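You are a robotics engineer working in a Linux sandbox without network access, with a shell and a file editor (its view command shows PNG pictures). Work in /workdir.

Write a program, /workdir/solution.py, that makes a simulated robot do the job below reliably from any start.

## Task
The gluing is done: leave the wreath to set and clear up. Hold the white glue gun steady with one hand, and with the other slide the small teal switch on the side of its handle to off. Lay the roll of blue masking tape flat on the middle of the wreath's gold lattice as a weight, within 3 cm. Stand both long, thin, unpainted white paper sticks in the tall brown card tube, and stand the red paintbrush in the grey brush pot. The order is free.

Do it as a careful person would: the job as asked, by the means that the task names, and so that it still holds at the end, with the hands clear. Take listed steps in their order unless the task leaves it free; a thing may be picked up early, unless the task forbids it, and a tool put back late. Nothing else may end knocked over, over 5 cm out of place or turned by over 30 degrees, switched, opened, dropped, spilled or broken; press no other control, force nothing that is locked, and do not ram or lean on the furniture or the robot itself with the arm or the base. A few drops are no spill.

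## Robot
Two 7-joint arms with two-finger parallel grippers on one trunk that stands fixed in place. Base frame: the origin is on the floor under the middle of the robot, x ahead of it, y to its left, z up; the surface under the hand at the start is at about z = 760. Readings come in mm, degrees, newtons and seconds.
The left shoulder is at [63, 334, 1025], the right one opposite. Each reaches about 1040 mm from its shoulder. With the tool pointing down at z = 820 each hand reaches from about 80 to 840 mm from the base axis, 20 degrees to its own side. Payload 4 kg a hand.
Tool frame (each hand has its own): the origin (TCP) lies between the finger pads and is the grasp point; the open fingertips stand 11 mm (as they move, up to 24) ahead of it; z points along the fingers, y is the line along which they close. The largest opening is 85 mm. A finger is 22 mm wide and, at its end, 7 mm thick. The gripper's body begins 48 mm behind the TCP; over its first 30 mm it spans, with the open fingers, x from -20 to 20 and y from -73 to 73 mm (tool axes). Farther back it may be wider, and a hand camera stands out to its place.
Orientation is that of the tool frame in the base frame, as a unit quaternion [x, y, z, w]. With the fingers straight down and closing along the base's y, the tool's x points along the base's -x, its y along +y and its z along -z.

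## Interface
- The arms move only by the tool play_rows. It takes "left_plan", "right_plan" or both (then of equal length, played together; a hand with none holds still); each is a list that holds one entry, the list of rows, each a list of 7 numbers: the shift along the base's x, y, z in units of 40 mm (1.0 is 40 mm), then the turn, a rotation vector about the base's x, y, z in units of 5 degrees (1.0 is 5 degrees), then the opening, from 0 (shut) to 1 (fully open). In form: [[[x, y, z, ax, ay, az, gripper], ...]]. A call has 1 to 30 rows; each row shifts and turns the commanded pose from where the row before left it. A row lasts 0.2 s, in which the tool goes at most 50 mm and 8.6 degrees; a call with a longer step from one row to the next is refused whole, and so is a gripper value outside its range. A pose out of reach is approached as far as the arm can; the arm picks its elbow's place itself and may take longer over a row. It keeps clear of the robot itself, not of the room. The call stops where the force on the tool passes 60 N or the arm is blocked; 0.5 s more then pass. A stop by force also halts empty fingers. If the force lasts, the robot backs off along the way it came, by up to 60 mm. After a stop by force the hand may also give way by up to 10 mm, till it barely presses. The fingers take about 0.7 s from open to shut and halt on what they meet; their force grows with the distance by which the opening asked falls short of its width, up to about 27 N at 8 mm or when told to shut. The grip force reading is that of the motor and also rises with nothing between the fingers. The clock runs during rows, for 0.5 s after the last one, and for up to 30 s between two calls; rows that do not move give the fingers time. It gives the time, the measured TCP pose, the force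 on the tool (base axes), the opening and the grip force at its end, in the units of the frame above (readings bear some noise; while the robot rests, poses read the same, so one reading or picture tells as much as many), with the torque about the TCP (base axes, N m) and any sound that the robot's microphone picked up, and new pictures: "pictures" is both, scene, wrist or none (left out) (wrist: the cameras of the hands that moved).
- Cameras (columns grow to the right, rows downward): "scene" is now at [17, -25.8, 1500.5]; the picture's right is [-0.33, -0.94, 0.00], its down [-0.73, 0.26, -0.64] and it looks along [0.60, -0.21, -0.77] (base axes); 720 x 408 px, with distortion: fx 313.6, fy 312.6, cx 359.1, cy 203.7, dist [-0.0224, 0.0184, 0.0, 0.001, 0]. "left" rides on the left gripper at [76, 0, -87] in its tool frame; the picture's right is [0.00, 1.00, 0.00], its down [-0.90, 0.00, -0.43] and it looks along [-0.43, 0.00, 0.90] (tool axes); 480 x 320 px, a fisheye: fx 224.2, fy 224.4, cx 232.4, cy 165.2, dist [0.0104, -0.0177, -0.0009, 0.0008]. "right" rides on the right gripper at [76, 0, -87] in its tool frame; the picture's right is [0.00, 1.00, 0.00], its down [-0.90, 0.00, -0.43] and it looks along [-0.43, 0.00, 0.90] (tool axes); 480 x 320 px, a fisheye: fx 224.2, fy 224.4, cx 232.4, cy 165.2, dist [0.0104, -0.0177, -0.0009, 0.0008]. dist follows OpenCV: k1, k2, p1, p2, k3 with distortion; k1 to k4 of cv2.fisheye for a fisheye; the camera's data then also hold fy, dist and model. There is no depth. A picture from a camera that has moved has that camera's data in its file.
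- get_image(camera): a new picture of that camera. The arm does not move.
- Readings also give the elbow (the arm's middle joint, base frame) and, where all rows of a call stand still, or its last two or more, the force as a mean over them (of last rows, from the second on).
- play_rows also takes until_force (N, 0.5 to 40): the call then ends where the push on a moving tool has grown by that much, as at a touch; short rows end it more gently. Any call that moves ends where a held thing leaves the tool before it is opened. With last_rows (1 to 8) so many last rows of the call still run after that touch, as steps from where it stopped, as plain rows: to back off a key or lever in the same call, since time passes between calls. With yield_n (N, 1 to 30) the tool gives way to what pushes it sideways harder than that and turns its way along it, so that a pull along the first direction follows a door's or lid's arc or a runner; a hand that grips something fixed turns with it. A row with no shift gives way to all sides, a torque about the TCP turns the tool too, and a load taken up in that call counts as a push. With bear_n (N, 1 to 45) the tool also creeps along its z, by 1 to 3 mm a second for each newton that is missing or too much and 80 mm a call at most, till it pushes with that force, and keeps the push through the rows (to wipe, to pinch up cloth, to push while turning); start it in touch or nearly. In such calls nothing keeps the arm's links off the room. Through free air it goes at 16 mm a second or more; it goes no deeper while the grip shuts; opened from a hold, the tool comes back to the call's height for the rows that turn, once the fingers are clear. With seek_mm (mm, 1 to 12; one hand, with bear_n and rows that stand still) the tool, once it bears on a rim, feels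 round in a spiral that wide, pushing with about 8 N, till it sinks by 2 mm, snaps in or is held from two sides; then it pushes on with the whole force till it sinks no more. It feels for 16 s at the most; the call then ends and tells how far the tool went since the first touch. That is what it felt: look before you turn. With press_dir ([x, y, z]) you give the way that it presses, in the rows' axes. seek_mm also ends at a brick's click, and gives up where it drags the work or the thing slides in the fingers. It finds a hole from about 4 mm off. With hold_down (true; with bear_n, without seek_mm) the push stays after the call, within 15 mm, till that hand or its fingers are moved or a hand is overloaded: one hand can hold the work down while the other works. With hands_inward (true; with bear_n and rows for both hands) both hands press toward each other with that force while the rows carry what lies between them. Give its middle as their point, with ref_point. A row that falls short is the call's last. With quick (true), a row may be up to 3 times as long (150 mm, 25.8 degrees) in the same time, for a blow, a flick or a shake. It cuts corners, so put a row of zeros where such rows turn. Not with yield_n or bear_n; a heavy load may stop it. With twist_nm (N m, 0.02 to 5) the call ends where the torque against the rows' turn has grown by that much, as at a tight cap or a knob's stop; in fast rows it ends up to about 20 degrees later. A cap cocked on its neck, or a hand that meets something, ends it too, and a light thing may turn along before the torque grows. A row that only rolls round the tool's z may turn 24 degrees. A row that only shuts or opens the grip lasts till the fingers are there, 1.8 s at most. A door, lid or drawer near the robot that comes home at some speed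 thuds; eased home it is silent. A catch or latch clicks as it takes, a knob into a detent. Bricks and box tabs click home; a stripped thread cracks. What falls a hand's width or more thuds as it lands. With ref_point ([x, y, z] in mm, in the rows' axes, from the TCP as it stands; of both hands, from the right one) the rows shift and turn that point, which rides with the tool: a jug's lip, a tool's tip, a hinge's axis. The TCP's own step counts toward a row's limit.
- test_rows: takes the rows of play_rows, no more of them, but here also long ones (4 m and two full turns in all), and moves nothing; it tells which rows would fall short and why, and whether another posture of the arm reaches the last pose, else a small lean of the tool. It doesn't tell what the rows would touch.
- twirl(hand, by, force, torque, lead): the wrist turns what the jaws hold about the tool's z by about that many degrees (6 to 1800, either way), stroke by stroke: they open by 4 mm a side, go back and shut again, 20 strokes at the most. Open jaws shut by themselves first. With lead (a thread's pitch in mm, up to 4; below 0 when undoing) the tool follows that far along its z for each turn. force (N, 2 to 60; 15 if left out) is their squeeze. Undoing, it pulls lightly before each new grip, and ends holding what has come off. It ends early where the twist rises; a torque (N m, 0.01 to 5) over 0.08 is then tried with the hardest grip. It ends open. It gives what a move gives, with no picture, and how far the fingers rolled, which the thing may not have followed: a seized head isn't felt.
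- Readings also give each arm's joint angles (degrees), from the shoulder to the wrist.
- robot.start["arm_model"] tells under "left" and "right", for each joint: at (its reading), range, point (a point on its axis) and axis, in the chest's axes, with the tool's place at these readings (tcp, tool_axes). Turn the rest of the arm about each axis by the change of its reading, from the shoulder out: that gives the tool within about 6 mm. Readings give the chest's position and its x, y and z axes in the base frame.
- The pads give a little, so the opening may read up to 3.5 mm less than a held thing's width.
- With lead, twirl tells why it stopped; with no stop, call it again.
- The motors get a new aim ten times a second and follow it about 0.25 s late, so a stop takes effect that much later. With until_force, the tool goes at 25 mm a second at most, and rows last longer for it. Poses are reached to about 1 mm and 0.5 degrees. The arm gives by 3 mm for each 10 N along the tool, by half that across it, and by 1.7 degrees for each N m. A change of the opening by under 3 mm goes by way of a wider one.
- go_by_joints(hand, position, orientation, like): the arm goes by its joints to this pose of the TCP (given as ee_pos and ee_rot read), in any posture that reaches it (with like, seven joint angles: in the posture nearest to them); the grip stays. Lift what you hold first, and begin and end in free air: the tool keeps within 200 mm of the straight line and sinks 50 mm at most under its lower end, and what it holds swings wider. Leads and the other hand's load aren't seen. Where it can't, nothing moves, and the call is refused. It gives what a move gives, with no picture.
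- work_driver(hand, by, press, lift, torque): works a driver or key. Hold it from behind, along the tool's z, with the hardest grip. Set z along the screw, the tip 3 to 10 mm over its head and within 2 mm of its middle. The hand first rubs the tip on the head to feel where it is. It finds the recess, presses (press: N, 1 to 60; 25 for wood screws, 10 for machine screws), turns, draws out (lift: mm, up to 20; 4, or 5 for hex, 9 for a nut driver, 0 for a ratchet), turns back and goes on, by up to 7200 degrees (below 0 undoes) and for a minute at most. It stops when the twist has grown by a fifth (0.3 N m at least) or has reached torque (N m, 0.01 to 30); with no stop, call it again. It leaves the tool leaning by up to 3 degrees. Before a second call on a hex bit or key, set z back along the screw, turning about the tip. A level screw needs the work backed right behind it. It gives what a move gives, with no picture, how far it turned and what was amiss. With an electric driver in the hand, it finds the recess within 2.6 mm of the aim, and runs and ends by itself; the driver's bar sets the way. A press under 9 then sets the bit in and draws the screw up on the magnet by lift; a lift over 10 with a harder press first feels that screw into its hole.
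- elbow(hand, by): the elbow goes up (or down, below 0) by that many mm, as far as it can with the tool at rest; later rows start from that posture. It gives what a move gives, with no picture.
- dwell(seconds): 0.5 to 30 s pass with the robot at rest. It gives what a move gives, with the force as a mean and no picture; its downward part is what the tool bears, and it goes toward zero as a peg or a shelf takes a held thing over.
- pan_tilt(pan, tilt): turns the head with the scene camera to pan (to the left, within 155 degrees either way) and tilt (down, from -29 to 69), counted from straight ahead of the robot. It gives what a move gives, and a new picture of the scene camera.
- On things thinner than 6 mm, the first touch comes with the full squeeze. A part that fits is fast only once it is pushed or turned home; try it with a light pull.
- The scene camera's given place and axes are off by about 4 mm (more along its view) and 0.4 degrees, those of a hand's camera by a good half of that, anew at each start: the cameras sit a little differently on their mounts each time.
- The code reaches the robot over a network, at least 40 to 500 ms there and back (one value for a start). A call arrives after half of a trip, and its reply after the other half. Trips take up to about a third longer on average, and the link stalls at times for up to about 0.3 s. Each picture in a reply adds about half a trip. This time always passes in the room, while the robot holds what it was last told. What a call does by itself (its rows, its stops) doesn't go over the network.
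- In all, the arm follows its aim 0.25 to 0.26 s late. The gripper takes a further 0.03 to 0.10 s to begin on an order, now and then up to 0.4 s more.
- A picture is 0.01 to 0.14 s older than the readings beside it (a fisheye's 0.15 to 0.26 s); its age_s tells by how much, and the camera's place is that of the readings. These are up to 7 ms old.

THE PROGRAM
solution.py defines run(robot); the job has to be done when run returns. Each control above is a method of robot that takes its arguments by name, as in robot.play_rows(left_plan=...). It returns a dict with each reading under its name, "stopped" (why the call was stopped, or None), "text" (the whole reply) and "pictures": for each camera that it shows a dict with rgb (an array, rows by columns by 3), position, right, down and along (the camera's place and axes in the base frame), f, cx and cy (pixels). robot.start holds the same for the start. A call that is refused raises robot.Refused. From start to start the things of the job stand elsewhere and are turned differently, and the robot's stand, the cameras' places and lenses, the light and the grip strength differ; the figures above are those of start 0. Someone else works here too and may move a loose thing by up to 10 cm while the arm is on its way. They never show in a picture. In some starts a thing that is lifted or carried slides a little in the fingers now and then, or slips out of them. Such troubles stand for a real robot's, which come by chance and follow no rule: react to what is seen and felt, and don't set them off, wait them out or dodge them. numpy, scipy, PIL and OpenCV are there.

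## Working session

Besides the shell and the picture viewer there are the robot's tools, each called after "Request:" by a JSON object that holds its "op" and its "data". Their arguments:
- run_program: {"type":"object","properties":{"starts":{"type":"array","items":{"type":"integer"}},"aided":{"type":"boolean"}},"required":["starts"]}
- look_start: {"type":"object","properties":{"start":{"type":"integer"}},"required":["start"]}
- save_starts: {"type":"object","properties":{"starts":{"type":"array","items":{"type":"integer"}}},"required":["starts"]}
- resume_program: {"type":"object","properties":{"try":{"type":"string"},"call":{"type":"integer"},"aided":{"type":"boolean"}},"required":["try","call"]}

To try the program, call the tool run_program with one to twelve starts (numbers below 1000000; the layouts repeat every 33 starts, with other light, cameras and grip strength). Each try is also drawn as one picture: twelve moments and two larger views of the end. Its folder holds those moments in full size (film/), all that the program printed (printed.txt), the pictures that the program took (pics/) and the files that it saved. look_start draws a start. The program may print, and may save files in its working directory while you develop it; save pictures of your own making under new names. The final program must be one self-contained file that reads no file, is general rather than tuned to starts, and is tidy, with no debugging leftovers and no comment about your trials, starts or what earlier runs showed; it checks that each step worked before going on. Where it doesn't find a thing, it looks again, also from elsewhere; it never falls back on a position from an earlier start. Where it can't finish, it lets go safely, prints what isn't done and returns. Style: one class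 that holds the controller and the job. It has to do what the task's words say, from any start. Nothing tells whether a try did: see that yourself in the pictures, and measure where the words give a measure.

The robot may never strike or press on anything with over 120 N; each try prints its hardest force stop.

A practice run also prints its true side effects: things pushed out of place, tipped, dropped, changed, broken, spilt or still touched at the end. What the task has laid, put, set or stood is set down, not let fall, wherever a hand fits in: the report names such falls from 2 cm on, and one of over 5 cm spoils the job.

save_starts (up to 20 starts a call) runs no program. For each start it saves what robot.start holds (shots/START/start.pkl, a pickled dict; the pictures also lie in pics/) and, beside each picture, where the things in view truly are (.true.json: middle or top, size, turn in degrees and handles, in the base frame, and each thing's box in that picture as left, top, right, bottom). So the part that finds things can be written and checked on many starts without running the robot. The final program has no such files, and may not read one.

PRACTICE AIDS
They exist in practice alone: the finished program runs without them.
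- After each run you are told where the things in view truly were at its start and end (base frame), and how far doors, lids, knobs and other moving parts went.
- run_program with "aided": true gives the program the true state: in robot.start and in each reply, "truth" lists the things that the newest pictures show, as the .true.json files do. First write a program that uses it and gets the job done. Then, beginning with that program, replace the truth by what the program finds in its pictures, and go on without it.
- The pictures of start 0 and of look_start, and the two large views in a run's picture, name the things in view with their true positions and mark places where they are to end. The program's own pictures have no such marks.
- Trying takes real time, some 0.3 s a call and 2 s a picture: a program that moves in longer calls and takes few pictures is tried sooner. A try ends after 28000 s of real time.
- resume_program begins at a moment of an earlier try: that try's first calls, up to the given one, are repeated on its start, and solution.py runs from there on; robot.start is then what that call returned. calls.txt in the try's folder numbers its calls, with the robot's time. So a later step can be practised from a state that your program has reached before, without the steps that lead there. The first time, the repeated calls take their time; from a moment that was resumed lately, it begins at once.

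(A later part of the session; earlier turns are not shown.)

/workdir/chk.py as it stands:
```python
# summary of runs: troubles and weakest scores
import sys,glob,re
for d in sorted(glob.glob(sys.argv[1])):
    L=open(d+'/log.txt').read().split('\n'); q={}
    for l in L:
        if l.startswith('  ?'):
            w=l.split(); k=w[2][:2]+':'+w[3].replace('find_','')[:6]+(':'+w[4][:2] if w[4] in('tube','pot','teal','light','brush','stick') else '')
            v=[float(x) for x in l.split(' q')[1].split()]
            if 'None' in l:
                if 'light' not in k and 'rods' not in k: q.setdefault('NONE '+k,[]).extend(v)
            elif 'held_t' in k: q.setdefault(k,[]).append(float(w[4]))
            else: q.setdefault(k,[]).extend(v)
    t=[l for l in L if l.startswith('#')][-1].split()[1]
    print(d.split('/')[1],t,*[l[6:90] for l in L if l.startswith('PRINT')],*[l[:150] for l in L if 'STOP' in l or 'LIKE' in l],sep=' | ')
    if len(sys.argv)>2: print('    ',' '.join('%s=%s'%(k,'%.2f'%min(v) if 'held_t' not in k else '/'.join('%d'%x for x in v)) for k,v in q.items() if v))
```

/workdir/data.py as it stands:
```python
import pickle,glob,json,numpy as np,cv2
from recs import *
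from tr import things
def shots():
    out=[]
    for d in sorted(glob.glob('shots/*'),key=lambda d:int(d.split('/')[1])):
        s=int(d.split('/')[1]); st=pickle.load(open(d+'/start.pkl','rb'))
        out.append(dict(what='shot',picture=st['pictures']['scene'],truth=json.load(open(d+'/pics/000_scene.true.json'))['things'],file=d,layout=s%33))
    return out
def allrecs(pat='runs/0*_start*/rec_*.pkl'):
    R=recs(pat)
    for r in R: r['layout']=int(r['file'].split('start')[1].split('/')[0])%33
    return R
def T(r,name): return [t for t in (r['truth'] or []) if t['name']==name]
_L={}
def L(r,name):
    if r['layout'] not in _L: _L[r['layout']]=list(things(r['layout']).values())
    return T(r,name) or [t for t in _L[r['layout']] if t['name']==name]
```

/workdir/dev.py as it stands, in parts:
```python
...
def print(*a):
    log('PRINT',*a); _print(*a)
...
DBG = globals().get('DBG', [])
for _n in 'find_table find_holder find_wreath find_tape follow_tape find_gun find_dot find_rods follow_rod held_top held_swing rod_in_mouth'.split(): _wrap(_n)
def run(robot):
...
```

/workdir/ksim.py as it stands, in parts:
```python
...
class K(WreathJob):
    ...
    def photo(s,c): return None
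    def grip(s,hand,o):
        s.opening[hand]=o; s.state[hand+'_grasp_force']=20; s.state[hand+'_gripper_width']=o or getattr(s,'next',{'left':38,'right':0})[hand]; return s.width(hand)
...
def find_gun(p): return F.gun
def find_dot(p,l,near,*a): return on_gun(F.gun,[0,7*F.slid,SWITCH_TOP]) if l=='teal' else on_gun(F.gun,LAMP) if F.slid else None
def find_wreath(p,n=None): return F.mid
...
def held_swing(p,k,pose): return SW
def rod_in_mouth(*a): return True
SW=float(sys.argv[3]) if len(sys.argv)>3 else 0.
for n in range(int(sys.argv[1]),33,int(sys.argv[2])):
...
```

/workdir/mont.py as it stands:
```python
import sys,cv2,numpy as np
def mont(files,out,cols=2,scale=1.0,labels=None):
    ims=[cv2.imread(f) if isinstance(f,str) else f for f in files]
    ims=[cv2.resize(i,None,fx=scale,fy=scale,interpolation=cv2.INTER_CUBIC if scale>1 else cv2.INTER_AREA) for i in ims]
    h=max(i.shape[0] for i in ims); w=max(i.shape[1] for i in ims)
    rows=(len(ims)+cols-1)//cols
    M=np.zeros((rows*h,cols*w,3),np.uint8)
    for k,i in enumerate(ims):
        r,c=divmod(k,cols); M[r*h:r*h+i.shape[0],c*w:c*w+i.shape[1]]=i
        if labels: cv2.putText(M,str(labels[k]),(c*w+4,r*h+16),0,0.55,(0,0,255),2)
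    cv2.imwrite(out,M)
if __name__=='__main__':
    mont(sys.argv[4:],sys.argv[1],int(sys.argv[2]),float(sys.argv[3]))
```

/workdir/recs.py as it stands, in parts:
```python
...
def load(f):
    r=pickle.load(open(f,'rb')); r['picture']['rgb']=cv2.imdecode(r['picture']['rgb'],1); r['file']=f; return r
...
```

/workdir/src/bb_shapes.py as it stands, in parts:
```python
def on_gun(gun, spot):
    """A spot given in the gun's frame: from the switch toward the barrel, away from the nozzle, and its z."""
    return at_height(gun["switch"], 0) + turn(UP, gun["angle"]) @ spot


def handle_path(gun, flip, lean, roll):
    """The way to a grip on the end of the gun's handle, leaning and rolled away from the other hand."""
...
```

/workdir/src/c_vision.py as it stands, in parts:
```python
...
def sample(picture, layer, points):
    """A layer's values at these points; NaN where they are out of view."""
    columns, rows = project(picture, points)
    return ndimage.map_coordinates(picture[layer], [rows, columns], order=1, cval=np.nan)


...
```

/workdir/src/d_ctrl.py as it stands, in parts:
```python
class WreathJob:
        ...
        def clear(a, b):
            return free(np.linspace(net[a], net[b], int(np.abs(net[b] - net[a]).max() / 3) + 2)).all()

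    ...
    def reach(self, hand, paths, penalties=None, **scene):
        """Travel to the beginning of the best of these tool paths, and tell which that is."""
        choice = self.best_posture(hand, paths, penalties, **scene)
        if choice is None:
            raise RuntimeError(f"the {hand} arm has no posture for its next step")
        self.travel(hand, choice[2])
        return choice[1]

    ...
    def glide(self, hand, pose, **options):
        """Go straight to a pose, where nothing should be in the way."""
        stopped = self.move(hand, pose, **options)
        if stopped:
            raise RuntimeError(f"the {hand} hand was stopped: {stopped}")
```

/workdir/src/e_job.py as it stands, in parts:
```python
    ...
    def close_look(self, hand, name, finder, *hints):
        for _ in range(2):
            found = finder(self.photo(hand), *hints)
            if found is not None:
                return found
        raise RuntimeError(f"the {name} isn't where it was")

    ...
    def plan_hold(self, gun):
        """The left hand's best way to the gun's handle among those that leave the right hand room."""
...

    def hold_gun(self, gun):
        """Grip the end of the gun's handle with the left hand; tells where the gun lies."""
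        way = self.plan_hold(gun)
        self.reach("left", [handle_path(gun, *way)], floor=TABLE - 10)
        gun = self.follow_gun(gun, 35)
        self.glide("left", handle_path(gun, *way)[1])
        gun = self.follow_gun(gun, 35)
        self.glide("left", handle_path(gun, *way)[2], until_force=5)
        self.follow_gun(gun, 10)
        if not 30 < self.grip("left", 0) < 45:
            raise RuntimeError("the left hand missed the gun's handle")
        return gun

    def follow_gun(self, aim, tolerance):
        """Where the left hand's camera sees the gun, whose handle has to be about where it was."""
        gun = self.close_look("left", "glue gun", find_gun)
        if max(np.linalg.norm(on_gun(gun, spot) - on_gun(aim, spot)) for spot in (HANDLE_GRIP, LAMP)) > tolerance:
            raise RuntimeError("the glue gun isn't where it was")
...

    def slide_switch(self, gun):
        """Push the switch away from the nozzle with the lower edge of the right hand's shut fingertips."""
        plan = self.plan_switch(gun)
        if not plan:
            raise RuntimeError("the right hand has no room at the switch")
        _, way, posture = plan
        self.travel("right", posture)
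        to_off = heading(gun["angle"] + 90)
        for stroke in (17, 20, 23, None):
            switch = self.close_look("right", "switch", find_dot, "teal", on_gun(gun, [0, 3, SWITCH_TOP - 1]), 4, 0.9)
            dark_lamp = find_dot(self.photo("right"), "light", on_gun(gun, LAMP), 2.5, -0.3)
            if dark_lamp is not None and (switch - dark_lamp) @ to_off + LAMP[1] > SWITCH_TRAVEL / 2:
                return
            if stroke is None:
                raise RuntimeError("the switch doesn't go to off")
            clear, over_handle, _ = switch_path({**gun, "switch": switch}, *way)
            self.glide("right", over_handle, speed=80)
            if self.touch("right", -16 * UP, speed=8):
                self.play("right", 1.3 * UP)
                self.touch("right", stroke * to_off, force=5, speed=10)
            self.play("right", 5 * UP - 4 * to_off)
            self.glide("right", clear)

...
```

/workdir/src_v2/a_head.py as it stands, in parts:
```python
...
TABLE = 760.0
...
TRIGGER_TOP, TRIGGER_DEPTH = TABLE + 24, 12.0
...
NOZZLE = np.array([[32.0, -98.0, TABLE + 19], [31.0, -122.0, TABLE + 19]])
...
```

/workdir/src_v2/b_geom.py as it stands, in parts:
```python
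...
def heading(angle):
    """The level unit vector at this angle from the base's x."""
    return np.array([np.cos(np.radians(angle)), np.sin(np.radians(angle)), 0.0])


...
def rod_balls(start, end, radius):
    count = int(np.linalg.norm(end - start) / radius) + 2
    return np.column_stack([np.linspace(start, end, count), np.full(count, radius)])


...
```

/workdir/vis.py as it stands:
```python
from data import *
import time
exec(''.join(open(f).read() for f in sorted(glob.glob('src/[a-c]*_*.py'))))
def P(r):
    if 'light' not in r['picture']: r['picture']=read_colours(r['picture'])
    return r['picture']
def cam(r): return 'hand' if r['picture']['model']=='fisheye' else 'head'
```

Request:
{"op": "run_program", "data": {"starts": [37,39,40,41,44,45,46,48], "aided": true}}

```text
start 37: the program ran to its end; ended at 386 s after 210 calls; force stops 0; side effects: none; picture: runs/010_start37/film.png
truly, at the start (base frame, mm): glue gun middle [578.0, 286.0, 779.0], turned -89.0 degrees; masking tape middle [766.0, -358.0, 772.0], turned 79.0 degrees; lattice top [784.0, 12.0, 788.0], turned -90.0 degrees; unpainted paper stick middle [291.0, -175.0, 763.0], turned 96.0 degrees; tall card tube middle [389.0, -520.0, 870.0], turned 62.0 degrees; unpainted paper stick middle [397.0, 86.0, 763.0], turned 87.0 degrees; art brush middle [537.0, -37.0, 765.0], turned 122.0 degrees; brush pot middle [307.0, 275.0, 809.0], turned 69.0 degrees; glue gun trigger middle [585.0, 303.0, 778.0], turned to -0.0 degrees (shut 0.0, open 20.0)
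truly, at the end (base frame, mm): glue gun middle [579.0, 283.0, 779.0], turned -86.0 degrees; glue gun switch middle [590.0, 339.0, 792.0], slid to -0.0 (shut 0.0, open 7.0); masking tape middle [784.0, 7.0, 801.0], turned 136.0 degrees; lattice top [784.0, 12.0, 788.0], turned -90.0 degrees; unpainted paper stick middle [405.0, -493.0, 969.0], turned 31.0 degrees; tall card tube middle [389.0, -520.0, 870.0], turned 62.0 degrees; unpainted paper stick middle [408.0, -498.0, 965.0], turned 44.0 degrees; art brush middle [290.0, 299.0, 857.0], turned 128.0 degrees; brush pot middle [307.0, 275.0, 809.0], turned 69.0 degrees
truly, parts that move: glue gun trigger turns from 0 (shut) to 20 (open) degrees: -0 at the start, -0 to -0 on the way, -0 at the end; first fern leaf middle turns from -60 (shut) to 60 (open) degrees: 0 at the start, 0 to 0 on the way, 0 at the end; first fern leaf tip turns from -60 (shut) to 60 (open) degrees: -0 at the start, -0 to -0 on the way, -0 at the end; second fern leaf tip turns from -60 (shut) to 60 (open) degrees: -0 at the start, -0 to -0 on the way, -0 at the end; second fern leaf middle turns from -60 (shut) to 60 (open) degrees: -0 at the start, -0 to -0 on the way, -0 at the end; third fern leaf middle turns from -60 (shut) to 60 (open) degrees: 0 at the start, 0 to 0 on the way, 0 at the end; glue gun switch slides from 0 (shut) to 7 (open) mm: 7 at the start, -0 to 7 on the way, -0 at the end; fitted glue stick slides from 0 (shut) to 88 (open) mm: 22 at the start, 22 to 22 on the way, 22 at the end
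stand_rods: the right arm was stopped: stopped (right hand): the held thing left the tool; the commanded pose is now the measured one
All done.

start 39: the program ran to its end; ended at 433 s after 233 calls; force stops 0; side effects: none; picture: runs/010_start39/film.png
truly, at the start (base frame, mm): glue gun middle [628.0, 236.0, 779.0], turned -89.0 degrees; masking tape middle [605.0, -338.0, 772.0], turned 68.0 degrees; lattice top [834.0, -38.0, 788.0], turned -90.0 degrees; unpainted paper stick middle [425.0, -110.0, 763.0], turned 96.0 degrees; tall card tube middle [448.0, -396.0, 870.0], turned -27.0 degrees; unpainted paper stick middle [484.0, 84.0, 763.0], turned -96.0 degrees; art brush middle [583.0, -110.0, 765.0], turned -80.0 degrees; brush pot middle [338.0, 40.0, 809.0], turned -105.0 degrees
truly, at the end (base frame, mm): glue gun middle [630.0, 232.0, 779.0], turned -86.0 degrees; masking tape middle [839.0, -47.0, 801.0], turned 140.0 degrees; lattice top [834.0, -38.0, 788.0], turned -90.0 degrees; unpainted paper stick middle [445.0, -427.0, 969.0], turned 110.0 degrees; tall card tube middle [448.0, -396.0, 870.0], turned -27.0 degrees; unpainted paper stick middle [454.0, -426.0, 967.0], turned -93.0 degrees; art brush middle [317.0, 61.0, 857.0], turned 135.0 degrees; brush pot middle [338.0, 40.0, 809.0], turned -105.0 degrees
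truly, parts that move: first fern leaf middle turns from -60 (shut) to 60 (open) degrees: 0 at the start, 0 to 0 on the way, 0 at the end; first fern leaf tip turns from -60 (shut) to 60 (open) degrees: -0 at the start, -0 to -0 on the way, -0 at the end; second fern leaf tip turns from -60 (shut) to 60 (open) degrees: -0 at the start, -0 to -0 on the way, -0 at the end; second fern leaf middle turns from -60 (shut) to 60 (open) degrees: -0 at the start, -0 to -0 on the way, -0 at the end; fitted glue stick slides from 0 (shut) to 88 (open) mm: 22 at the start, 22 to 22 on the way, 22 at the end; glue gun trigger turns from 0 (shut) to 20 (open) degrees: -0 at the start, -0 to -0 on the way, -0 at the end; wire stand turns from 0 (shut) to 115 (open) degrees: 0 at the start, 0 to 0 on the way, 0 at the end; glue gun switch slides from 0 (shut) to 7 (open) mm: 7 at the start, -0 to 7 on the way, -0 at the end
stand_rods: the right hand has lost what it held
All done.

start 40: the program ran to its end; ended at 365 s after 215 calls; force stops 0; side effects: none; picture: runs/010_start40/film.png
truly, at the start (base frame, mm): glue gun middle [628.0, 286.0, 779.0], turned -89.0 degrees; masking tape middle [667.0, -288.0, 772.0], turned -127.0 degrees; lattice top [834.0, 12.0, 788.0], turned -90.0 degrees; unpainted paper stick middle [338.0, -69.0, 763.0], turned 81.0 degrees; tall card tube middle [353.0, -457.0, 870.0], turned -134.0 degrees; unpainted paper stick middle [480.0, -49.0, 763.0], turned -90.0 degrees; art brush middle [585.0, 11.0, 765.0], turned -120.0 degrees; brush pot middle [408.0, 336.0, 809.0], turned -127.0 degrees
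truly, at the end (base frame, mm): glue gun middle [630.0, 286.0, 778.0], turned -86.0 degrees; masking tape middle [845.0, 6.0, 801.0], turned -103.0 degrees; lattice top [834.0, 12.0, 788.0], turned -90.0 degrees; unpainted paper stick middle [365.0, -428.0, 969.0], turned 49.0 degrees; tall card tube middle [353.0, -457.0, 870.0], turned -134.0 degrees; unpainted paper stick middle [374.0, -435.0, 966.0], turned -118.0 degrees; art brush middle [404.0, 306.0, 857.0], turned -94.0 degrees; brush pot middle [408.0, 336.0, 809.0], turned -127.0 degrees
truly, parts that move: first fern leaf tip turns from -60 (shut) to 60 (open) degrees: -0 at the start, -0 to -0 on the way, -0 at the end; first fern leaf middle turns from -60 (shut) to 60 (open) degrees: 0 at the start, 0 to 0 on the way, 0 at the end; fitted glue stick slides from 0 (shut) to 88 (open) mm: 22 at the start, 22 to 22 on the way, 22 at the end; glue gun trigger turns from 0 (shut) to 20 (open) degrees: -0 at the start, -0 to -0 on the way, -0 at the end; glue gun switch slides from 0 (shut) to 7 (open) mm: 7 at the start, -0 to 7 on the way, -0 at the end; wire stand turns from 0 (shut) to 115 (open) degrees: 0 at the start, 0 to 0 on the way, 0 at the end; wire hanging loop turns from 0 (shut) to 120 (open) degrees: -0 at the start, -0 to -0 on the way, -0 at the end; fourth tuft of red petals turns from -35 (shut) to 65 (open) degrees: 0 at the start, 0 to 0 on the way, 0 at the end
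stand_rods: the fingers missed the brush
All done.

start 41: the program ran to its end; ended at 366 s after 198 calls; force stops 0; side effects: none; picture: runs/010_start41/film.png
truly, at the start (base frame, mm): glue gun middle [628.0, 336.0, 779.0], turned -89.0 degrees; masking tape middle [893.0, -272.0, 772.0], turned 63.0 degrees; lattice top [834.0, 62.0, 788.0], turned -90.0 degrees; unpainted paper stick middle [345.0, -51.0, 763.0], turned -76.0 degrees; tall card tube middle [383.0, -452.0, 870.0], turned 119.0 degrees; unpainted paper stick middle [505.0, -33.0, 763.0], turned 96.0 degrees; art brush middle [581.0, 18.0, 765.0], turned 75.0 degrees; brush pot middle [439.0, 479.0, 809.0], turned 153.0 degrees
truly, at the end (base frame, mm): glue gun middle [628.0, 334.0, 779.0], turned -88.0 degrees; masking tape middle [837.0, 60.0, 801.0], turned 89.0 degrees; lattice top [834.0, 62.0, 788.0], turned -90.0 degrees; unpainted paper stick middle [396.0, -422.0, 969.0], turned -136.0 degrees; tall card tube middle [383.0, -452.0, 870.0], turned 119.0 degrees; unpainted paper stick middle [403.0, -430.0, 967.0], turned 58.0 degrees; art brush middle [438.0, 509.0, 857.0], turned 101.0 degrees; brush pot middle [439.0, 479.0, 809.0], turned 153.0 degrees
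truly, parts that move: first fern leaf middle turns from -60 (shut) to 60 (open) degrees: 0 at the start, 0 to 0 on the way, 0 at the end; first fern leaf tip turns from -60 (shut) to 60 (open) degrees: -0 at the start, -0 to -0 on the way, -0 at the end; third fern leaf middle turns from -60 (shut) to 60 (open) degrees: 0 at the start, 0 to 0 on the way, 0 at the end; second fern leaf tip turns from -60 (shut) to 60 (open) degrees: -0 at the start, -0 to -0 on the way, -0 at the end; glue gun trigger turns from 0 (shut) to 20 (open) degrees: -0 at the start, -0 to -0 on the way, -0 at the end; glue gun switch slides from 0 (shut) to 7 (open) mm: 7 at the start, -0 to 7 on the way, -0 at the end; wire stand turns from 0 (shut) to 115 (open) degrees: 0 at the start, 0 to 0 on the way, 0 at the end; fitted glue stick slides from 0 (shut) to 88 (open) mm: 22 at the start, 22 to 22 on the way, 22 at the end
All done.

start 44: the program ran to its end; ended at 367 s after 207 calls; force stops 0; side effects: none; picture: runs/010_start44/film.png
truly, at the start (base frame, mm): glue gun middle [578.0, 236.0, 779.0], turned -89.0 degrees; masking tape middle [771.0, -406.0, 772.0], turned 111.0 degrees; lattice top [784.0, -38.0, 788.0], turned -90.0 degrees; unpainted paper stick middle [300.0, -194.0, 763.0], turned -104.0 degrees; tall card tube middle [391.0, -517.0, 870.0], turned -133.0 degrees; unpainted paper stick middle [430.0, -100.0, 763.0], turned -90.0 degrees; art brush middle [546.0, 24.0, 765.0], turned 110.0 degrees; brush pot middle [406.0, 185.0, 809.0], turned -130.0 degrees
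truly, at the end (base frame, mm): glue gun middle [579.0, 233.0, 779.0], turned -87.0 degrees; glue gun switch middle [591.0, 289.0, 792.0], slid to -0.0 (shut 0.0, open 7.0); masking tape middle [789.0, -45.0, 801.0], turned 161.0 degrees; lattice top [784.0, -38.0, 788.0], turned -90.0 degrees; unpainted paper stick middle [402.0, -487.0, 970.0], turned -129.0 degrees; tall card tube middle [391.0, -517.0, 870.0], turned -133.0 degrees; unpainted paper stick middle [410.0, -497.0, 962.0], turned -133.0 degrees; art brush middle [383.0, 204.0, 857.0], turned 139.0 degrees; brush pot middle [406.0, 185.0, 809.0], turned -130.0 degrees
truly, parts that move: first fern leaf middle turns from -60 (shut) to 60 (open) degrees: 0 at the start, 0 to 0 on the way, 0 at the end; first fern leaf tip turns from -60 (shut) to 60 (open) degrees: -0 at the start, -0 to -0 on the way, -0 at the end; second fern leaf tip turns from -60 (shut) to 60 (open) degrees: -0 at the start, -0 to -0 on the way, -0 at the end; second fern leaf middle turns from -60 (shut) to 60 (open) degrees: -0 at the start, -0 to -0 on the way, -0 at the end; third fern leaf middle turns from -60 (shut) to 60 (open) degrees: 0 at the start, 0 to 0 on the way, 0 at the end; glue gun trigger turns from 0 (shut) to 20 (open) degrees: -0 at the start, -0 to -0 on the way, -0 at the end; glue gun switch slides from 0 (shut) to 7 (open) mm: 7 at the start, -0 to 7 on the way, -0 at the end; fitted glue stick slides from 0 (shut) to 88 (open) mm: 22 at the start, 22 to 22 on the way, 22 at the end
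All done.

start 45: the program ran to its end; ended at 396 s after 210 calls; force stops 0; side effects: none; picture: runs/010_start45/film.png
truly, at the start (base frame, mm): glue gun middle [628.0, 286.0, 779.0], turned -89.0 degrees; masking tape middle [762.0, -281.0, 772.0], turned -175.0 degrees; lattice top [834.0, 12.0, 788.0], turned -90.0 degrees; unpainted paper stick middle [399.0, -244.0, 763.0], turned 86.0 degrees; tall card tube middle [514.0, -501.0, 870.0], turned -36.0 degrees; unpainted paper stick middle [558.0, -96.0, 763.0], turned -113.0 degrees; art brush middle [451.0, -96.0, 765.0], turned 92.0 degrees; brush pot middle [343.0, 309.0, 809.0], turned -70.0 degrees
truly, at the end (base frame, mm): glue gun middle [630.0, 286.0, 779.0], turned -86.0 degrees; glue gun switch middle [642.0, 342.0, 792.0], slid to -0.0 (shut 0.0, open 7.0); masking tape middle [846.0, 14.0, 801.0], turned -135.0 degrees; lattice top [834.0, 12.0, 788.0], turned -90.0 degrees; unpainted paper stick middle [531.0, -474.0, 969.0], turned 28.0 degrees; tall card tube middle [514.0, -501.0, 870.0], turned -36.0 degrees; unpainted paper stick middle [535.0, -479.0, 967.0], turned -136.0 degrees; art brush middle [321.0, 328.0, 856.0], turned 140.0 degrees; brush pot middle [343.0, 309.0, 809.0], turned -70.0 degrees
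truly, parts that move: first fern leaf tip turns from -60 (shut) to 60 (open) degrees: -0 at the start, -0 to -0 on the way, -0 at the end; first fern leaf middle turns from -60 (shut) to 60 (open) degrees: 0 at the start, 0 to 0 on the way, 0 at the end; second fern leaf tip turns from -60 (shut) to 60 (open) degrees: -0 at the start, -0 to -0 on the way, -0 at the end; second fern leaf middle turns from -60 (shut) to 60 (open) degrees: -0 at the start, -0 to -0 on the way, -0 at the end; fitted glue stick slides from 0 (shut) to 88 (open) mm: 22 at the start, 22 to 22 on the way, 22 at the end; glue gun trigger turns from 0 (shut) to 20 (open) degrees: -0 at the start, -0 to -0 on the way, -0 at the end; wire stand turns from 0 (shut) to 115 (open) degrees: 0 at the start, 0 to 0 on the way, 0 at the end; glue gun switch slides from 0 (shut) to 7 (open) mm: 7 at the start, -0 to 7 on the way, -0 at the end
stand_rods: the fingers missed the brush
All done.

start 46: the program ran to its end; ended at 436 s after 224 calls; force stops 0; side effects: none; picture: runs/010_start46/film.png
truly, at the start (base frame, mm): glue gun middle [628.0, 336.0, 779.0], turned -89.0 degrees; masking tape middle [730.0, -247.0, 772.0], turned 107.0 degrees; lattice top [834.0, 62.0, 788.0], turned -90.0 degrees; unpainted paper stick middle [392.0, 103.0, 763.0], turned 80.0 degrees; tall card tube middle [344.0, -358.0, 870.0], turned -30.0 degrees; unpainted paper stick middle [480.0, 0.0, 763.0], turned -90.0 degrees; art brush middle [576.0, 50.0, 765.0], turned 126.0 degrees; brush pot middle [426.0, 548.0, 809.0], turned 43.0 degrees
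truly, at the end (base frame, mm): glue gun middle [629.0, 334.0, 779.0], turned -88.0 degrees; masking tape middle [837.0, 62.0, 801.0], turned -151.0 degrees; lattice top [834.0, 62.0, 788.0], turned -90.0 degrees; unpainted paper stick middle [324.0, -383.0, 969.0], turned 68.0 degrees; tall card tube middle [344.0, -358.0, 870.0], turned -30.0 degrees; unpainted paper stick middle [330.0, -385.0, 968.0], turned -118.0 degrees; art brush middle [420.0, 577.0, 857.0], turned 104.0 degrees; brush pot middle [426.0, 548.0, 809.0], turned 43.0 degrees
truly, parts that move: first fern leaf middle turns from -60 (shut) to 60 (open) degrees: 0 at the start, 0 to 0 on the way, 0 at the end; first fern leaf tip turns from -60 (shut) to 60 (open) degrees: -0 at the start, -0 to -0 on the way, -0 at the end; third fern leaf middle turns from -60 (shut) to 60 (open) degrees: 0 at the start, 0 to 0 on the way, 0 at the end; second fern leaf tip turns from -60 (shut) to 60 (open) degrees: -0 at the start, -0 to -0 on the way, -0 at the end; glue gun trigger turns from 0 (shut) to 20 (open) degrees: -0 at the start, -0 to -0 on the way, -0 at the end; wire stand turns from 0 (shut) to 115 (open) degrees: 0 at the start, 0 to 0 on the way, 0 at the end; glue gun switch slides from 0 (shut) to 7 (open) mm: 7 at the start, -0 to 7 on the way, -0 at the end; fitted glue stick slides from 0 (shut) to 88 (open) mm: 22 at the start, 22 to 22 on the way, 22 at the end
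weight_lattice: the right hand was stopped: stopped in row 6 (right hand): the held thing left the tool; the commanded pose is now the measured one
weight_lattice: the right hand was stopped: stopped in row 6 (right hand): the held thing left the tool; the commanded pose is now the measured one
All done.

start 48: the program ran to its end; ended at 396 s after 193 calls; force stops 0; side effects: none; picture: runs/010_start48/film.png
truly, at the start (base frame, mm): glue gun middle [678.0, 236.0, 779.0], turned -89.0 degrees; masking tape middle [751.0, -360.0, 772.0], turned 179.0 degrees; lattice top [884.0, -38.0, 788.0], turned -90.0 degrees; unpainted paper stick middle [408.0, -223.0, 763.0], turned -95.0 degrees; tall card tube middle [456.0, -549.0, 870.0], turned 91.0 degrees; unpainted paper stick middle [545.0, 53.0, 763.0], turned -85.0 degrees; art brush middle [636.0, -81.0, 765.0], turned 66.0 degrees; brush pot middle [506.0, 454.0, 809.0], turned -3.0 degrees
truly, at the end (base frame, mm): glue gun middle [679.0, 239.0, 778.0], turned -88.0 degrees; glue gun switch middle [692.0, 295.0, 792.0], slid to -0.0 (shut 0.0, open 7.0); masking tape middle [893.0, -37.0, 801.0], turned -105.0 degrees; lattice top [884.0, -38.0, 788.0], turned -90.0 degrees; unpainted paper stick middle [480.0, -529.0, 968.0], turned -143.0 degrees; tall card tube middle [456.0, -549.0, 870.0], turned 91.0 degrees; unpainted paper stick middle [475.0, -524.0, 969.0], turned -163.0 degrees; art brush middle [509.0, 483.0, 857.0], turned 83.0 degrees; brush pot middle [506.0, 453.0, 809.0], turned -3.0 degrees
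truly, parts that move: first fern leaf middle turns from -60 (shut) to 60 (open) degrees: 0 at the start, 0 to 0 on the way, 0 at the end; first fern leaf tip turns from -60 (shut) to 60 (open) degrees: -0 at the start, -0 to -0 on the way, -0 at the end; glue gun trigger turns from 0 (shut) to 20 (open) degrees: -0 at the start, -0 to -0 on the way, -0 at the end; glue gun switch slides from 0 (shut) to 7 (open) mm: 7 at the start, -0 to 7 on the way, -0 at the end; fitted glue stick slides from 0 (shut) to 88 (open) mm: 22 at the start, 22 to 22 on the way, 22 at the end; wire stand turns from 0 (shut) to 115 (open) degrees: 0 at the start, 0 to 0 on the way, 0 at the end; wire hanging loop turns from 0 (shut) to 120 (open) degrees: -0 at the start, -0 to -0 on the way, -0 at the end; second fern leaf middle turns from -60 (shut) to 60 (open) degrees: -0 at the start, -0 to -0 on the way, -0 at the end
All done.
```

```bash
cd /workdir && python3 chk.py 'runs/010_*' v | cut -c1-420; for s in 40 45; do echo == $s; grep -B9 -A0 "PRINT stand" runs/010_start$s/log.txt | sed 's/dq=.*//' | cut -c1-130; grep "find_rods brush" runs/010_start$s/log.txt; done
```

```text
010_start37 | t=379.8 | stand_rods: the right arm was stopped: stopped (right hand): the held thing left the | All done. | #164 t=301.6 go_b r [415.5, -94.3, 970.2] F[0.2, -0.3, -0.4] w0.0 g26.8  dq=6.7 dp=33.6 J[-20, 39, -73, 97, 28, 66, 31] STOP stopped (right hand): the
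     he:holder:tu=0.70 he:holder:po=0.82 he:gun=0.44 ha:gun=0.85 ha:dot:te=0.90 NONE ha:dot:li=0.10 ha:dot:li=1.00 he:wreath=0.85 he:tape=0.50 ha:follow=0.79 ha:wreath=0.61 he:rods:br=0.75 ha:follow:br=1.44 ha:held_t=79/76/83/84 he:held_s:br=0.77 NONE ha:holder:po=0.62 ha:rod_in:br=1.00 he:rods:st=0.66 ha:follow:st=0.57 he:held_s:st=0.71 ha:holder:tu=0.86 ha:rod_in:st=0.81
010_start39 | t=426.2 | stand_rods: the right hand has lost what it held | All done.
     he:holder:tu=0.86 he:holder:po=0.77 he:gun=0.54 ha:gun=0.45 ha:dot:te=0.92 NONE ha:dot:li=0.12 ha:dot:li=1.00 he:wreath=0.87 he:tape=0.74 ha:follow=0.78 ha:wreath=0.59 he:rods:br=1.07 ha:follow:br=1.45 ha:held_t=82/86/105/81 he:held_s:br=0.93 ha:holder:po=0.73 ha:rod_in:br=1.00 he:rods:st=0.63 ha:follow:st=0.51 he:held_s:st=0.76 ha:holder:tu=0.91 ha:rod_in:st=0.57
010_start40 | t=359.1 | stand_rods: the fingers missed the brush | All done.
     he:holder:tu=0.79 he:holder:po=0.90 he:gun=0.55 ha:gun=0.63 ha:dot:te=0.90 NONE ha:dot:li=0.15 ha:dot:li=1.00 he:wreath=0.84 he:tape=0.64 ha:follow=0.78 ha:wreath=0.51 he:rods:br=0.94 ha:follow:br=1.49 ha:held_t=80/78/80 he:held_s:br=0.85 ha:holder:po=0.80 ha:rod_in:br=1.00 he:rods:st=0.77 ha:follow:st=0.64 he:held_s:st=0.82 ha:holder:tu=0.83 ha:rod_in:st=0.68
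010_start41 | t=360.0 | All done.
     he:holder:tu=0.73 he:holder:po=0.88 he:gun=0.45 ha:gun=0.72 ha:dot:te=0.92 NONE ha:dot:li=0.15 ha:dot:li=1.00 he:wreath=0.80 he:tape=0.54 ha:follow=0.80 ha:wreath=0.46 he:rods:br=0.78 ha:follow:br=1.47 ha:held_t=82/86/82 he:held_s:br=0.63 ha:holder:po=0.79 ha:rod_in:br=1.00 he:rods:st=0.63 ha:follow:st=0.48 he:held_s:st=0.57 ha:holder:tu=0.82 ha:rod_in:st=0.67
010_start44 | t=360.8 | All done.
     he:holder:tu=0.75 he:holder:po=0.81 he:gun=0.57 ha:gun=0.86 ha:dot:te=0.92 NONE ha:dot:li=0.19 ha:dot:li=1.00 he:wreath=0.86 he:tape=0.70 ha:follow=0.79 ha:wreath=0.61 he:rods:br=0.84 ha:follow:br=1.50 ha:held_t=75/79/78 he:held_s:br=0.85 ha:holder:po=0.81 ha:rod_in:br=1.00 he:rods:st=0.81 ha:follow:st=0.53 NONE he:held_s:st=0.47 he:held_s:st=0.50 ha:holder:tu=0.90 ha:rod_in:st=0.79
010_start45 | t=388.7 | stand_rods: the fingers missed the brush | All done.
     he:holder:tu=0.80 he:holder:po=0.82 he:gun=0.61 ha:gun=0.39 ha:dot:te=0.92 NONE ha:dot:li=0.08 ha:dot:li=1.00 he:wreath=0.88 he:tape=0.76 ha:follow=0.82 ha:wreath=0.63 he:rods:br=1.02 ha:follow:br=1.45 ha:held_t=78/85/81 he:held_s:br=0.96 ha:holder:po=0.71 ha:rod_in:br=1.00 he:rods:st=0.84 ha:follow:st=0.51 he:held_s:st=0.79 ha:holder:tu=0.85 ha:rod_in:st=0.64
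010_start46 | t=429.6 | weight_lattice: the right hand was stopped: stopped in row 6 (right hand): the held  | weight_lattice: the right hand was stopped: stopped in row 6 (right hand): the held  | All done. | #59 t=117.4 play r [749.1, -203.2, 905.6] F[0.6, 0.7, 0.1] w0.0 g23.4  STOP stopped in row 6 (right hand): the held thing left the tool; the commanded | #76 t=150.6 play r [719.2, -263.6, 906.7] F[0.2, -0.3, 0.
     he:holder:tu=0.81 he:holder:po=0.85 he:gun=0.49 ha:gun=0.69 ha:dot:te=0.91 NONE ha:dot:li=0.39 ha:dot:li=1.00 he:wreath=0.84 he:tape=0.65 ha:follow=0.76 ha:wreath=0.45 he:rods:br=0.95 ha:follow:br=1.47 ha:held_t=81/83/83 he:held_s:br=0.78 ha:holder:po=0.76 ha:rod_in:br=1.00 he:rods:st=0.82 ha:follow:st=0.61 he:held_s:st=0.64 ha:holder:tu=0.94 ha:rod_in:st=0.46
010_start48 | t=388.1 | All done.
     he:holder:tu=0.71 he:holder:po=0.78 he:gun=0.40 ha:gun=0.75 ha:dot:te=0.90 NONE ha:dot:li=0.12 ha:dot:li=1.00 he:wreath=0.79 he:tape=0.52 ha:follow=0.78 ha:wreath=0.69 he:rods:br=0.70 ha:follow:br=1.49 ha:held_t=80/81/80 he:held_s:br=0.58 NONE he:holder:po=0.66 ha:holder:po=0.66 ha:rod_in:br=1.00 he:rods:st=0.83 ha:follow:st=0.57 he:held_s:st=0.54 ha:holder:tu=0.80 ha:rod_in:st=0.78
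== 40
#75 t=129.6 play l [420.2, 619.8, 1270.2] F[-0.9, 0.0, 0.9] w30.4 g0.0 
#76 t=132.5 go_b l [630.3, 346.4, 1103.3] F[-0.1, -0.5, -0.6] w30.4 g0.0  
#77 t=135.4 go_b l [573.4, -12.8, 903.7] F[-0.3, -1.1, -0.7] w30.4 g0.0  
  ? 15 hand follow_rod brush [[643,108],[531,-86]] q 1.49
#80 t=137.8 play l [568.1, -21.6, 905.2] F[0.4, -0.2, 0.7] w30.4 g0.0 
#81 t=142.6 play l [570.6, -22.7, 798.7] F[0.7, 0.3, 0.2] w30.4 g0.1 {'until_force': 3}
#82 t=144.5 play l [568.7, -21.8, 783.7] F[1.0, 0.7, -0.3] w30.4 g0.2 {'until_force': 2.0} touch
#83 t=145.3 play l [569.1, -21.7, 784.6] F[0.9, 0.6, 0.1] w30.4 g0.0 
#84 t=146.7 play l [569.1, -21.7, 784.6] F[0.1, -0.7, -0.1] w0.0 g29.2 
PRINT stand_rods: the fingers missed the brush
  ? 14 head find_rods brush [[648,117],[536,-78]] q 0.94
  ? 16 head find_rods brush [[652,45],[572,-165]] q 0.98
  ? 22 head find_rods brush None q
== 45
#76 t=139.0 play r [419.5, -620.1, 1270.0] F[-0.7, -0.6, 0.3] w30.4 g0.0 
#77 t=141.3 go_b r [559.7, -369.5, 1062.4] F[-0.1, -1.3, 1.0] w30.4 g0.1  
#78 t=143.7 go_b r [446.7, -63.5, 904.1] F[0.6, 0.1, 0.4] w30.4 g0.0  
  ? 15 hand follow_rod brush [[451,-210],[443,15]] q 1.48
#81 t=146.7 play r [445.8, -60.7, 903.9] F[-0.5, 0.9, -0.1] w30.4 g0.0 
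#82 t=151.6 play r [445.2, -59.0, 797.5] F[0.1, 1.1, 0.6] w30.4 g0.1 {'until_force': 3}
#83 t=153.8 play r [445.4, -58.9, 783.5] F[-0.5, -0.4, 1.2] w30.4 g0.4 {'until_force': 2.0} touch
#84 t=154.7 play r [445.1, -59.7, 784.7] F[0.0, 0.3, -0.2] w30.4 g0.1 
#85 t=156.3 play r [445.2, -59.5, 784.8] F[-0.8, 0.6, 0.1] w0.0 g15.3 
PRINT stand_rods: the fingers missed the brush
  ? 14 head find_rods brush [[447,-214],[447,11]] q 1.02
  ? 16 head find_rods brush [[474,-160],[474,65]] q 1.18
  ? 23 head find_rods brush None q
```

```bash
cd /workdir && for s in 37 39 46; do echo == $s; grep -B5 -A0 "PRINT [sw]" runs/010_start$s/log.txt | sed 's/dq=.*//' | cut -c1-130; grep "find_rods.*\[\|_tape" runs/010_start$s/log.txt; done
```

```text
== 37
#159 t=295.1 play r [332.2, -56.4, 810.2] F[-0.3, 0.3, -0.6] w5.9 g30.3 
#160 t=296.4 play r [374.4, -55.2, 816.2] F[0.1, 0.0, 0.2] w5.9 g31.0 
#161 t=298.2 play r [374.9, -53.9, 900.3] F[0.6, 0.0, -0.3] w5.9 g30.8 
  ? 29 hand held_top  83.0 q
#164 t=301.6 go_b r [415.5, -94.3, 970.2] F[0.2, -0.3, -0.4] w0.0 g26.8  
PRINT stand_rods: the right arm was stopped: stopped (right hand): the held thing left the tool; the commanded pose is now the mea
  ? 9 head find_tape  [763,-360,760] q 0.50
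  ? 10 hand follow_tape  [766,-356,760] q 0.82
  ? 11 hand follow_tape  [765,-357,760] q 0.79
  ? 13 head find_tape  [783,4,788] q 0.59
  ? 14 head find_rods brush [[598,-144],[485,50]] q 0.75
  ? 21 head find_rods stick [[376,-120],[412,286]] q 0.90
  ? 27 head find_rods stick [[307,-398],[272,8]] q 0.66
  ? 30 head find_rods stick [[402,-410],[393,-2]] q 0.82
  ? 37 head find_tape  [784,4,788] q 0.60
== 39
#83 t=148.0 play r [587.5, -143.0, 797.8] F[-0.2, -0.1, 0.5] w30.4 g0.1 {'until_force': 3}
#84 t=150.0 play r [589.4, -143.8, 783.7] F[-1.1, -0.5, 0.9] w30.4 g0.1 {'until_force': 2.0} touch
#85 t=150.9 play r [589.5, -143.4, 784.5] F[0.9, -0.1, 0.6] w30.4 g0.0 
#86 t=152.5 play r [588.8, -143.0, 784.7] F[0.1, 0.5, 0.8] w9.4 g27.9 
#87 t=154.3 play r [588.5, -144.5, 899.6] F[0.4, -0.8, 0.2] w0.2 g20.1 
PRINT stand_rods: the right hand has lost what it held
  ? 9 head find_tape  [609,-338,760] q 0.76
  ? 10 hand follow_tape  [605,-339,760] q 0.79
  ? 11 hand follow_tape  [605,-339,760] q 0.78
  ? 13 head find_tape  [839,-45,788] q 0.74
  ? 14 head find_rods brush [[559,3],[606,-217]] q 1.07
  ? 16 head find_rods brush [[559,0],[606,-220]] q 1.08
  ? 23 head find_rods stick [[463,-173],[490,234]] & [[448,-361],[412,45]] q 0.77 0.63
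  ? 32 head find_rods stick [[449,-379],[414,27]] q 0.69
  ? 41 head find_tape  [840,-45,788] q 0.75
== 46
#54 t=109.7 play r [749.7, -202.5, 804.5] F[0.2, 0.1, 0.0] w54.9 g0.0 {'until_force': 3}
#55 t=111.4 play r [750.0, -203.5, 790.4] F[-0.2, -0.3, -0.4] w54.9 g0.0 {'until_force': 2.0}
  ? 11 hand follow_tape  [730,-244,760] q 0.76
#58 t=115.0 play r [750.1, -203.4, 790.7] F[-0.4, 0.4, 0.6] w19.3 g31.8 
#59 t=117.4 play r [749.1, -203.2, 905.6] F[0.6, 0.7, 0.1] w0.0 g23.4  STOP stopped in row 6 (right hand): the held thing left the
PRINT weight_lattice: the right hand was stopped: stopped in row 6 (right hand): the held thing left the tool; the commanded pose 
--
#71 t=142.9 play r [720.4, -264.3, 805.5] F[0.6, -0.4, -0.2] w54.5 g0.1 {'until_force': 3}
#72 t=144.7 play r [719.8, -264.1, 791.3] F[-0.4, -0.8, -0.5] w54.5 g0.2 {'until_force': 2.0}
  ? 14 hand follow_tape  [748,-229,760] q 0.79
#75 t=148.2 play r [719.8, -264.0, 791.4] F[0.9, 0.6, 0.7] w20.5 g32.0 
#76 t=150.6 play r [719.2, -263.6, 906.7] F[0.2, -0.3, 0.6] w0.1 g21.6  STOP stopped in row 6 (right hand): the held thing left th
PRINT weight_lattice: the right hand was stopped: stopped in row 6 (right hand): the held thing left the tool; the commanded pose 
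  ? 9 head find_tape  [731,-251,760] q 0.69
  ? 10 hand follow_tape  [730,-243,760] q 0.78
  ? 11 hand follow_tape  [730,-244,760] q 0.76
  ? 12 head find_tape  [750,-236,760] q 0.68
  ? 13 hand follow_tape  [748,-229,760] q 0.81
  ? 14 hand follow_tape  [748,-229,760] q 0.79
  ? 15 head find_tape  [760,-267,760] q 0.68
  ? 16 hand follow_tape  [759,-260,760] q 0.80
  ? 17 hand follow_tape  [759,-260,760] q 0.79
  ? 19 head find_tape  [838,59,788] q 0.66
  ? 20 head find_rods brush [[647,-51],[514,131]] q 0.95
  ? 28 head find_rods stick [[350,-102],[429,298]] & [[473,-205],[482,203]] q 0.95 0.82
  ? 34 head find_rods stick [[350,-99],[430,301]] q 0.93
  ? 41 head find_tape  [839,59,788] q 0.65
```

```bash
cd /workdir && grep -h "find_gun" runs/010_*/log.txt | awk '{printf "%s %s %s %s | ", $3,$5,$6,$8; if (NR%4==0) print ""}'; python3 - <<'E'
from vis import *
from mont import mont
mont([bgr(load(f'runs/010_start{s}/rec_004_find_gun.pkl')) for s in (45,39,40,37)],'/tmp/v.png',2,1.0,[45,39,40,37])
E
```

```text
head [590,334,794] a3.6 0.44 | hand [590,334,794] a2.9 0.86 | hand [591,333,794] a2.9 0.87 | hand [592,332,794] a2.2 0.85 | 
head [636,284,794] a4.4 0.54 | hand [642,283,794] a0.4 0.64 | hand [641,282,794] a3.8 0.52 | hand [642,282,794] a3.3 0.45 | 
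head [639,337,794] a5.6 0.55 | hand [643,332,794] a1.6 0.83 | hand [644,332,794] a1.6 0.74 | hand [644,332,794] a-0.4 0.63 | 
head [638,382,794] a6.2 0.45 | hand [644,385,794] a2.2 0.89 | hand [644,385,794] a2.0 0.83 | hand [644,384,794] a1.8 0.72 | 
head [586,286,794] a3.8 0.57 | hand [592,284,794] a2.7 0.90 | hand [592,283,794] a2.4 0.90 | hand [593,283,794] a1.8 0.86 | 
head [632,335,794] a4.7 0.61 | hand [636,335,794] a4.2 0.49 | hand [636,335,794] a3.8 0.50 | hand [630,336,794] a4.7 0.39 | 
head [637,382,794] a5.3 0.49 | hand [645,385,794] a2.0 0.88 | hand [644,384,794] a2.2 0.80 | hand [645,384,794] a0.0 0.69 | 
head [685,294,794] a5.1 0.40 | hand [691,286,794] a2.9 0.86 | hand [691,286,794] a2.4 0.83 | hand [692,286,794] a1.6 0.75 | 
```

View /tmp/v.png

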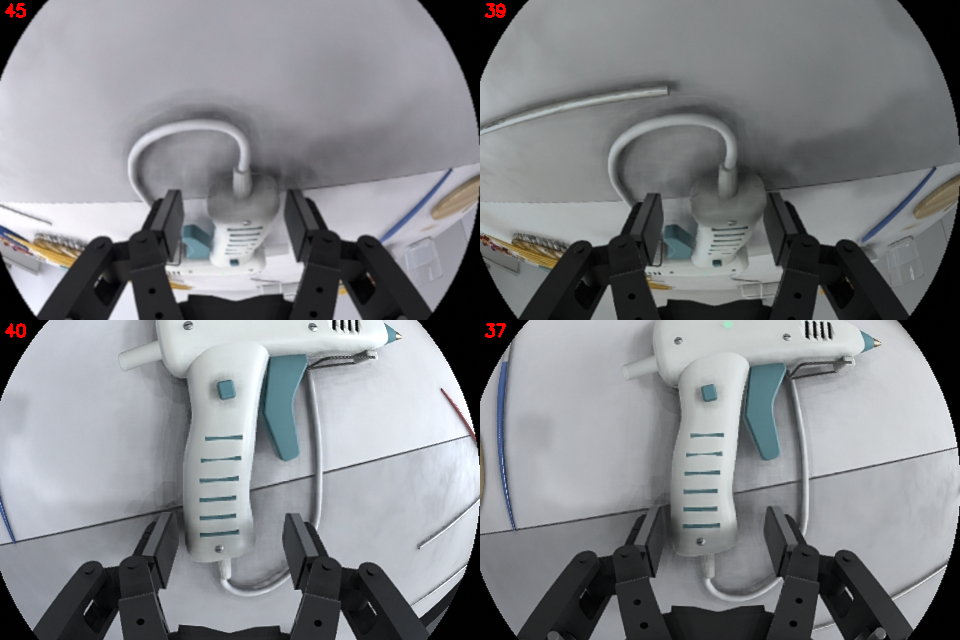

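```bash
cd /workdir && python3 - <<'E'
p='src/cc_find.py'; s=open(p).read()
s=s.replace('''def find_dot(''','''def shows_trigger(picture, gun):
    """Whether the teal trigger is where this frame of the gun puts it."""
    spots = np.linspace(on_gun(gun, [0, -26, TRIGGER_TOP]), on_gun(gun, [-30, -23, TRIGGER_TOP]), 8)
    DBG.append(np.nan_to_num(sample(picture, "teal", spots)).mean())
    return np.nan_to_num(sample(picture, "teal", spots)).mean() > 0.35


def find_dot(''')
open(p,'w').write(s)
p='src/e_job.py'; s=open(p).read()
old=s[s.index('    def hold_gun('):s.index('    def slide_switch(')]
new='''    def hold_gun(self, gun):
        """Grip the end of the gun's handle with the left hand; tells where the gun lies."""
        way = self.plan_hold(gun)
        self.reach("left", [handle_path(gun, *way)], floor=TABLE - 10)
        for stage, options in ((1, {}), (2, {"until_force": 5})):
            aim, gun = gun, self.close_look("left", "glue gun", find_gun)
            if np.linalg.norm(gun["switch"] - aim["switch"]) > 35 or heading(gun["angle"] - aim["angle"])[0] < 0.96:
                raise RuntimeError("the glue gun isn't where it was")
            self.glide("left", handle_path(gun, *way)[stage], **options)
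        self.nozzle = rod_balls(*(on_gun(gun, spot) for spot in NOZZLE), 9)
        if not shows_trigger(self.photo("left"), gun):
            raise RuntimeError("the glue gun isn't where it was")
        if not 30 < self.grip("left", 0) < 45:
            raise RuntimeError("the left hand missed the gun's handle")
        return gun

'''
s=s.replace(old,new); open(p,'w').write(s)
p='dev.py'; s=open(p).read()
s=s.replace("find_gun find_dot","find_gun shows_trigger find_dot"); open(p,'w').write(s)
p='ksim.py'; s=open(p).read()
s=s.replace("def rod_in_mouth(*a): return True","def rod_in_mouth(*a): return True\nshows_trigger=rod_in_mouth"); open(p,'w').write(s)
E
python3 - <<'E'
from vis import *
for d in sorted(glob.glob('runs/010_*')):
    g=find_gun(P(load(d+'/rec_003_find_gun.pkl'))); p=P(load(d+'/rec_004_find_gun.pkl')); DBG.clear()
    for sh in ([0,0,0],[0,6,0],[0,-6,0],[0,15,0],[0,-15,0],[30,0,0],[-30,0,0],[60,0,0],[-60,0,0]):
        shows_trigger(p,{**g,'switch':g['switch']+sh})
    print(d[-2:],np.round(DBG,2))
E
```

```text
37 [1.   0.79 0.87 0.   0.   0.49 0.25 0.   0.02]
39 [0.98 0.9  0.81 0.09 0.09 0.47 0.68 0.01 0.02]
40 [1.   0.97 0.84 0.05 0.01 0.5  0.38 0.   0.03]
41 [1.   0.97 0.77 0.03 0.   0.5  0.37 0.   0.02]
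44 [1.   0.91 0.79 0.02 0.01 0.5  0.28 0.   0.02]
45 [0.95 0.87 0.76 0.1  0.06 0.39 0.61 0.   0.01]
46 [1.   0.99 0.83 0.   0.   0.5  0.38 0.   0.01]
48 [1.   0.98 0.66 0.13 0.   0.5  0.38 0.   0.01]
```

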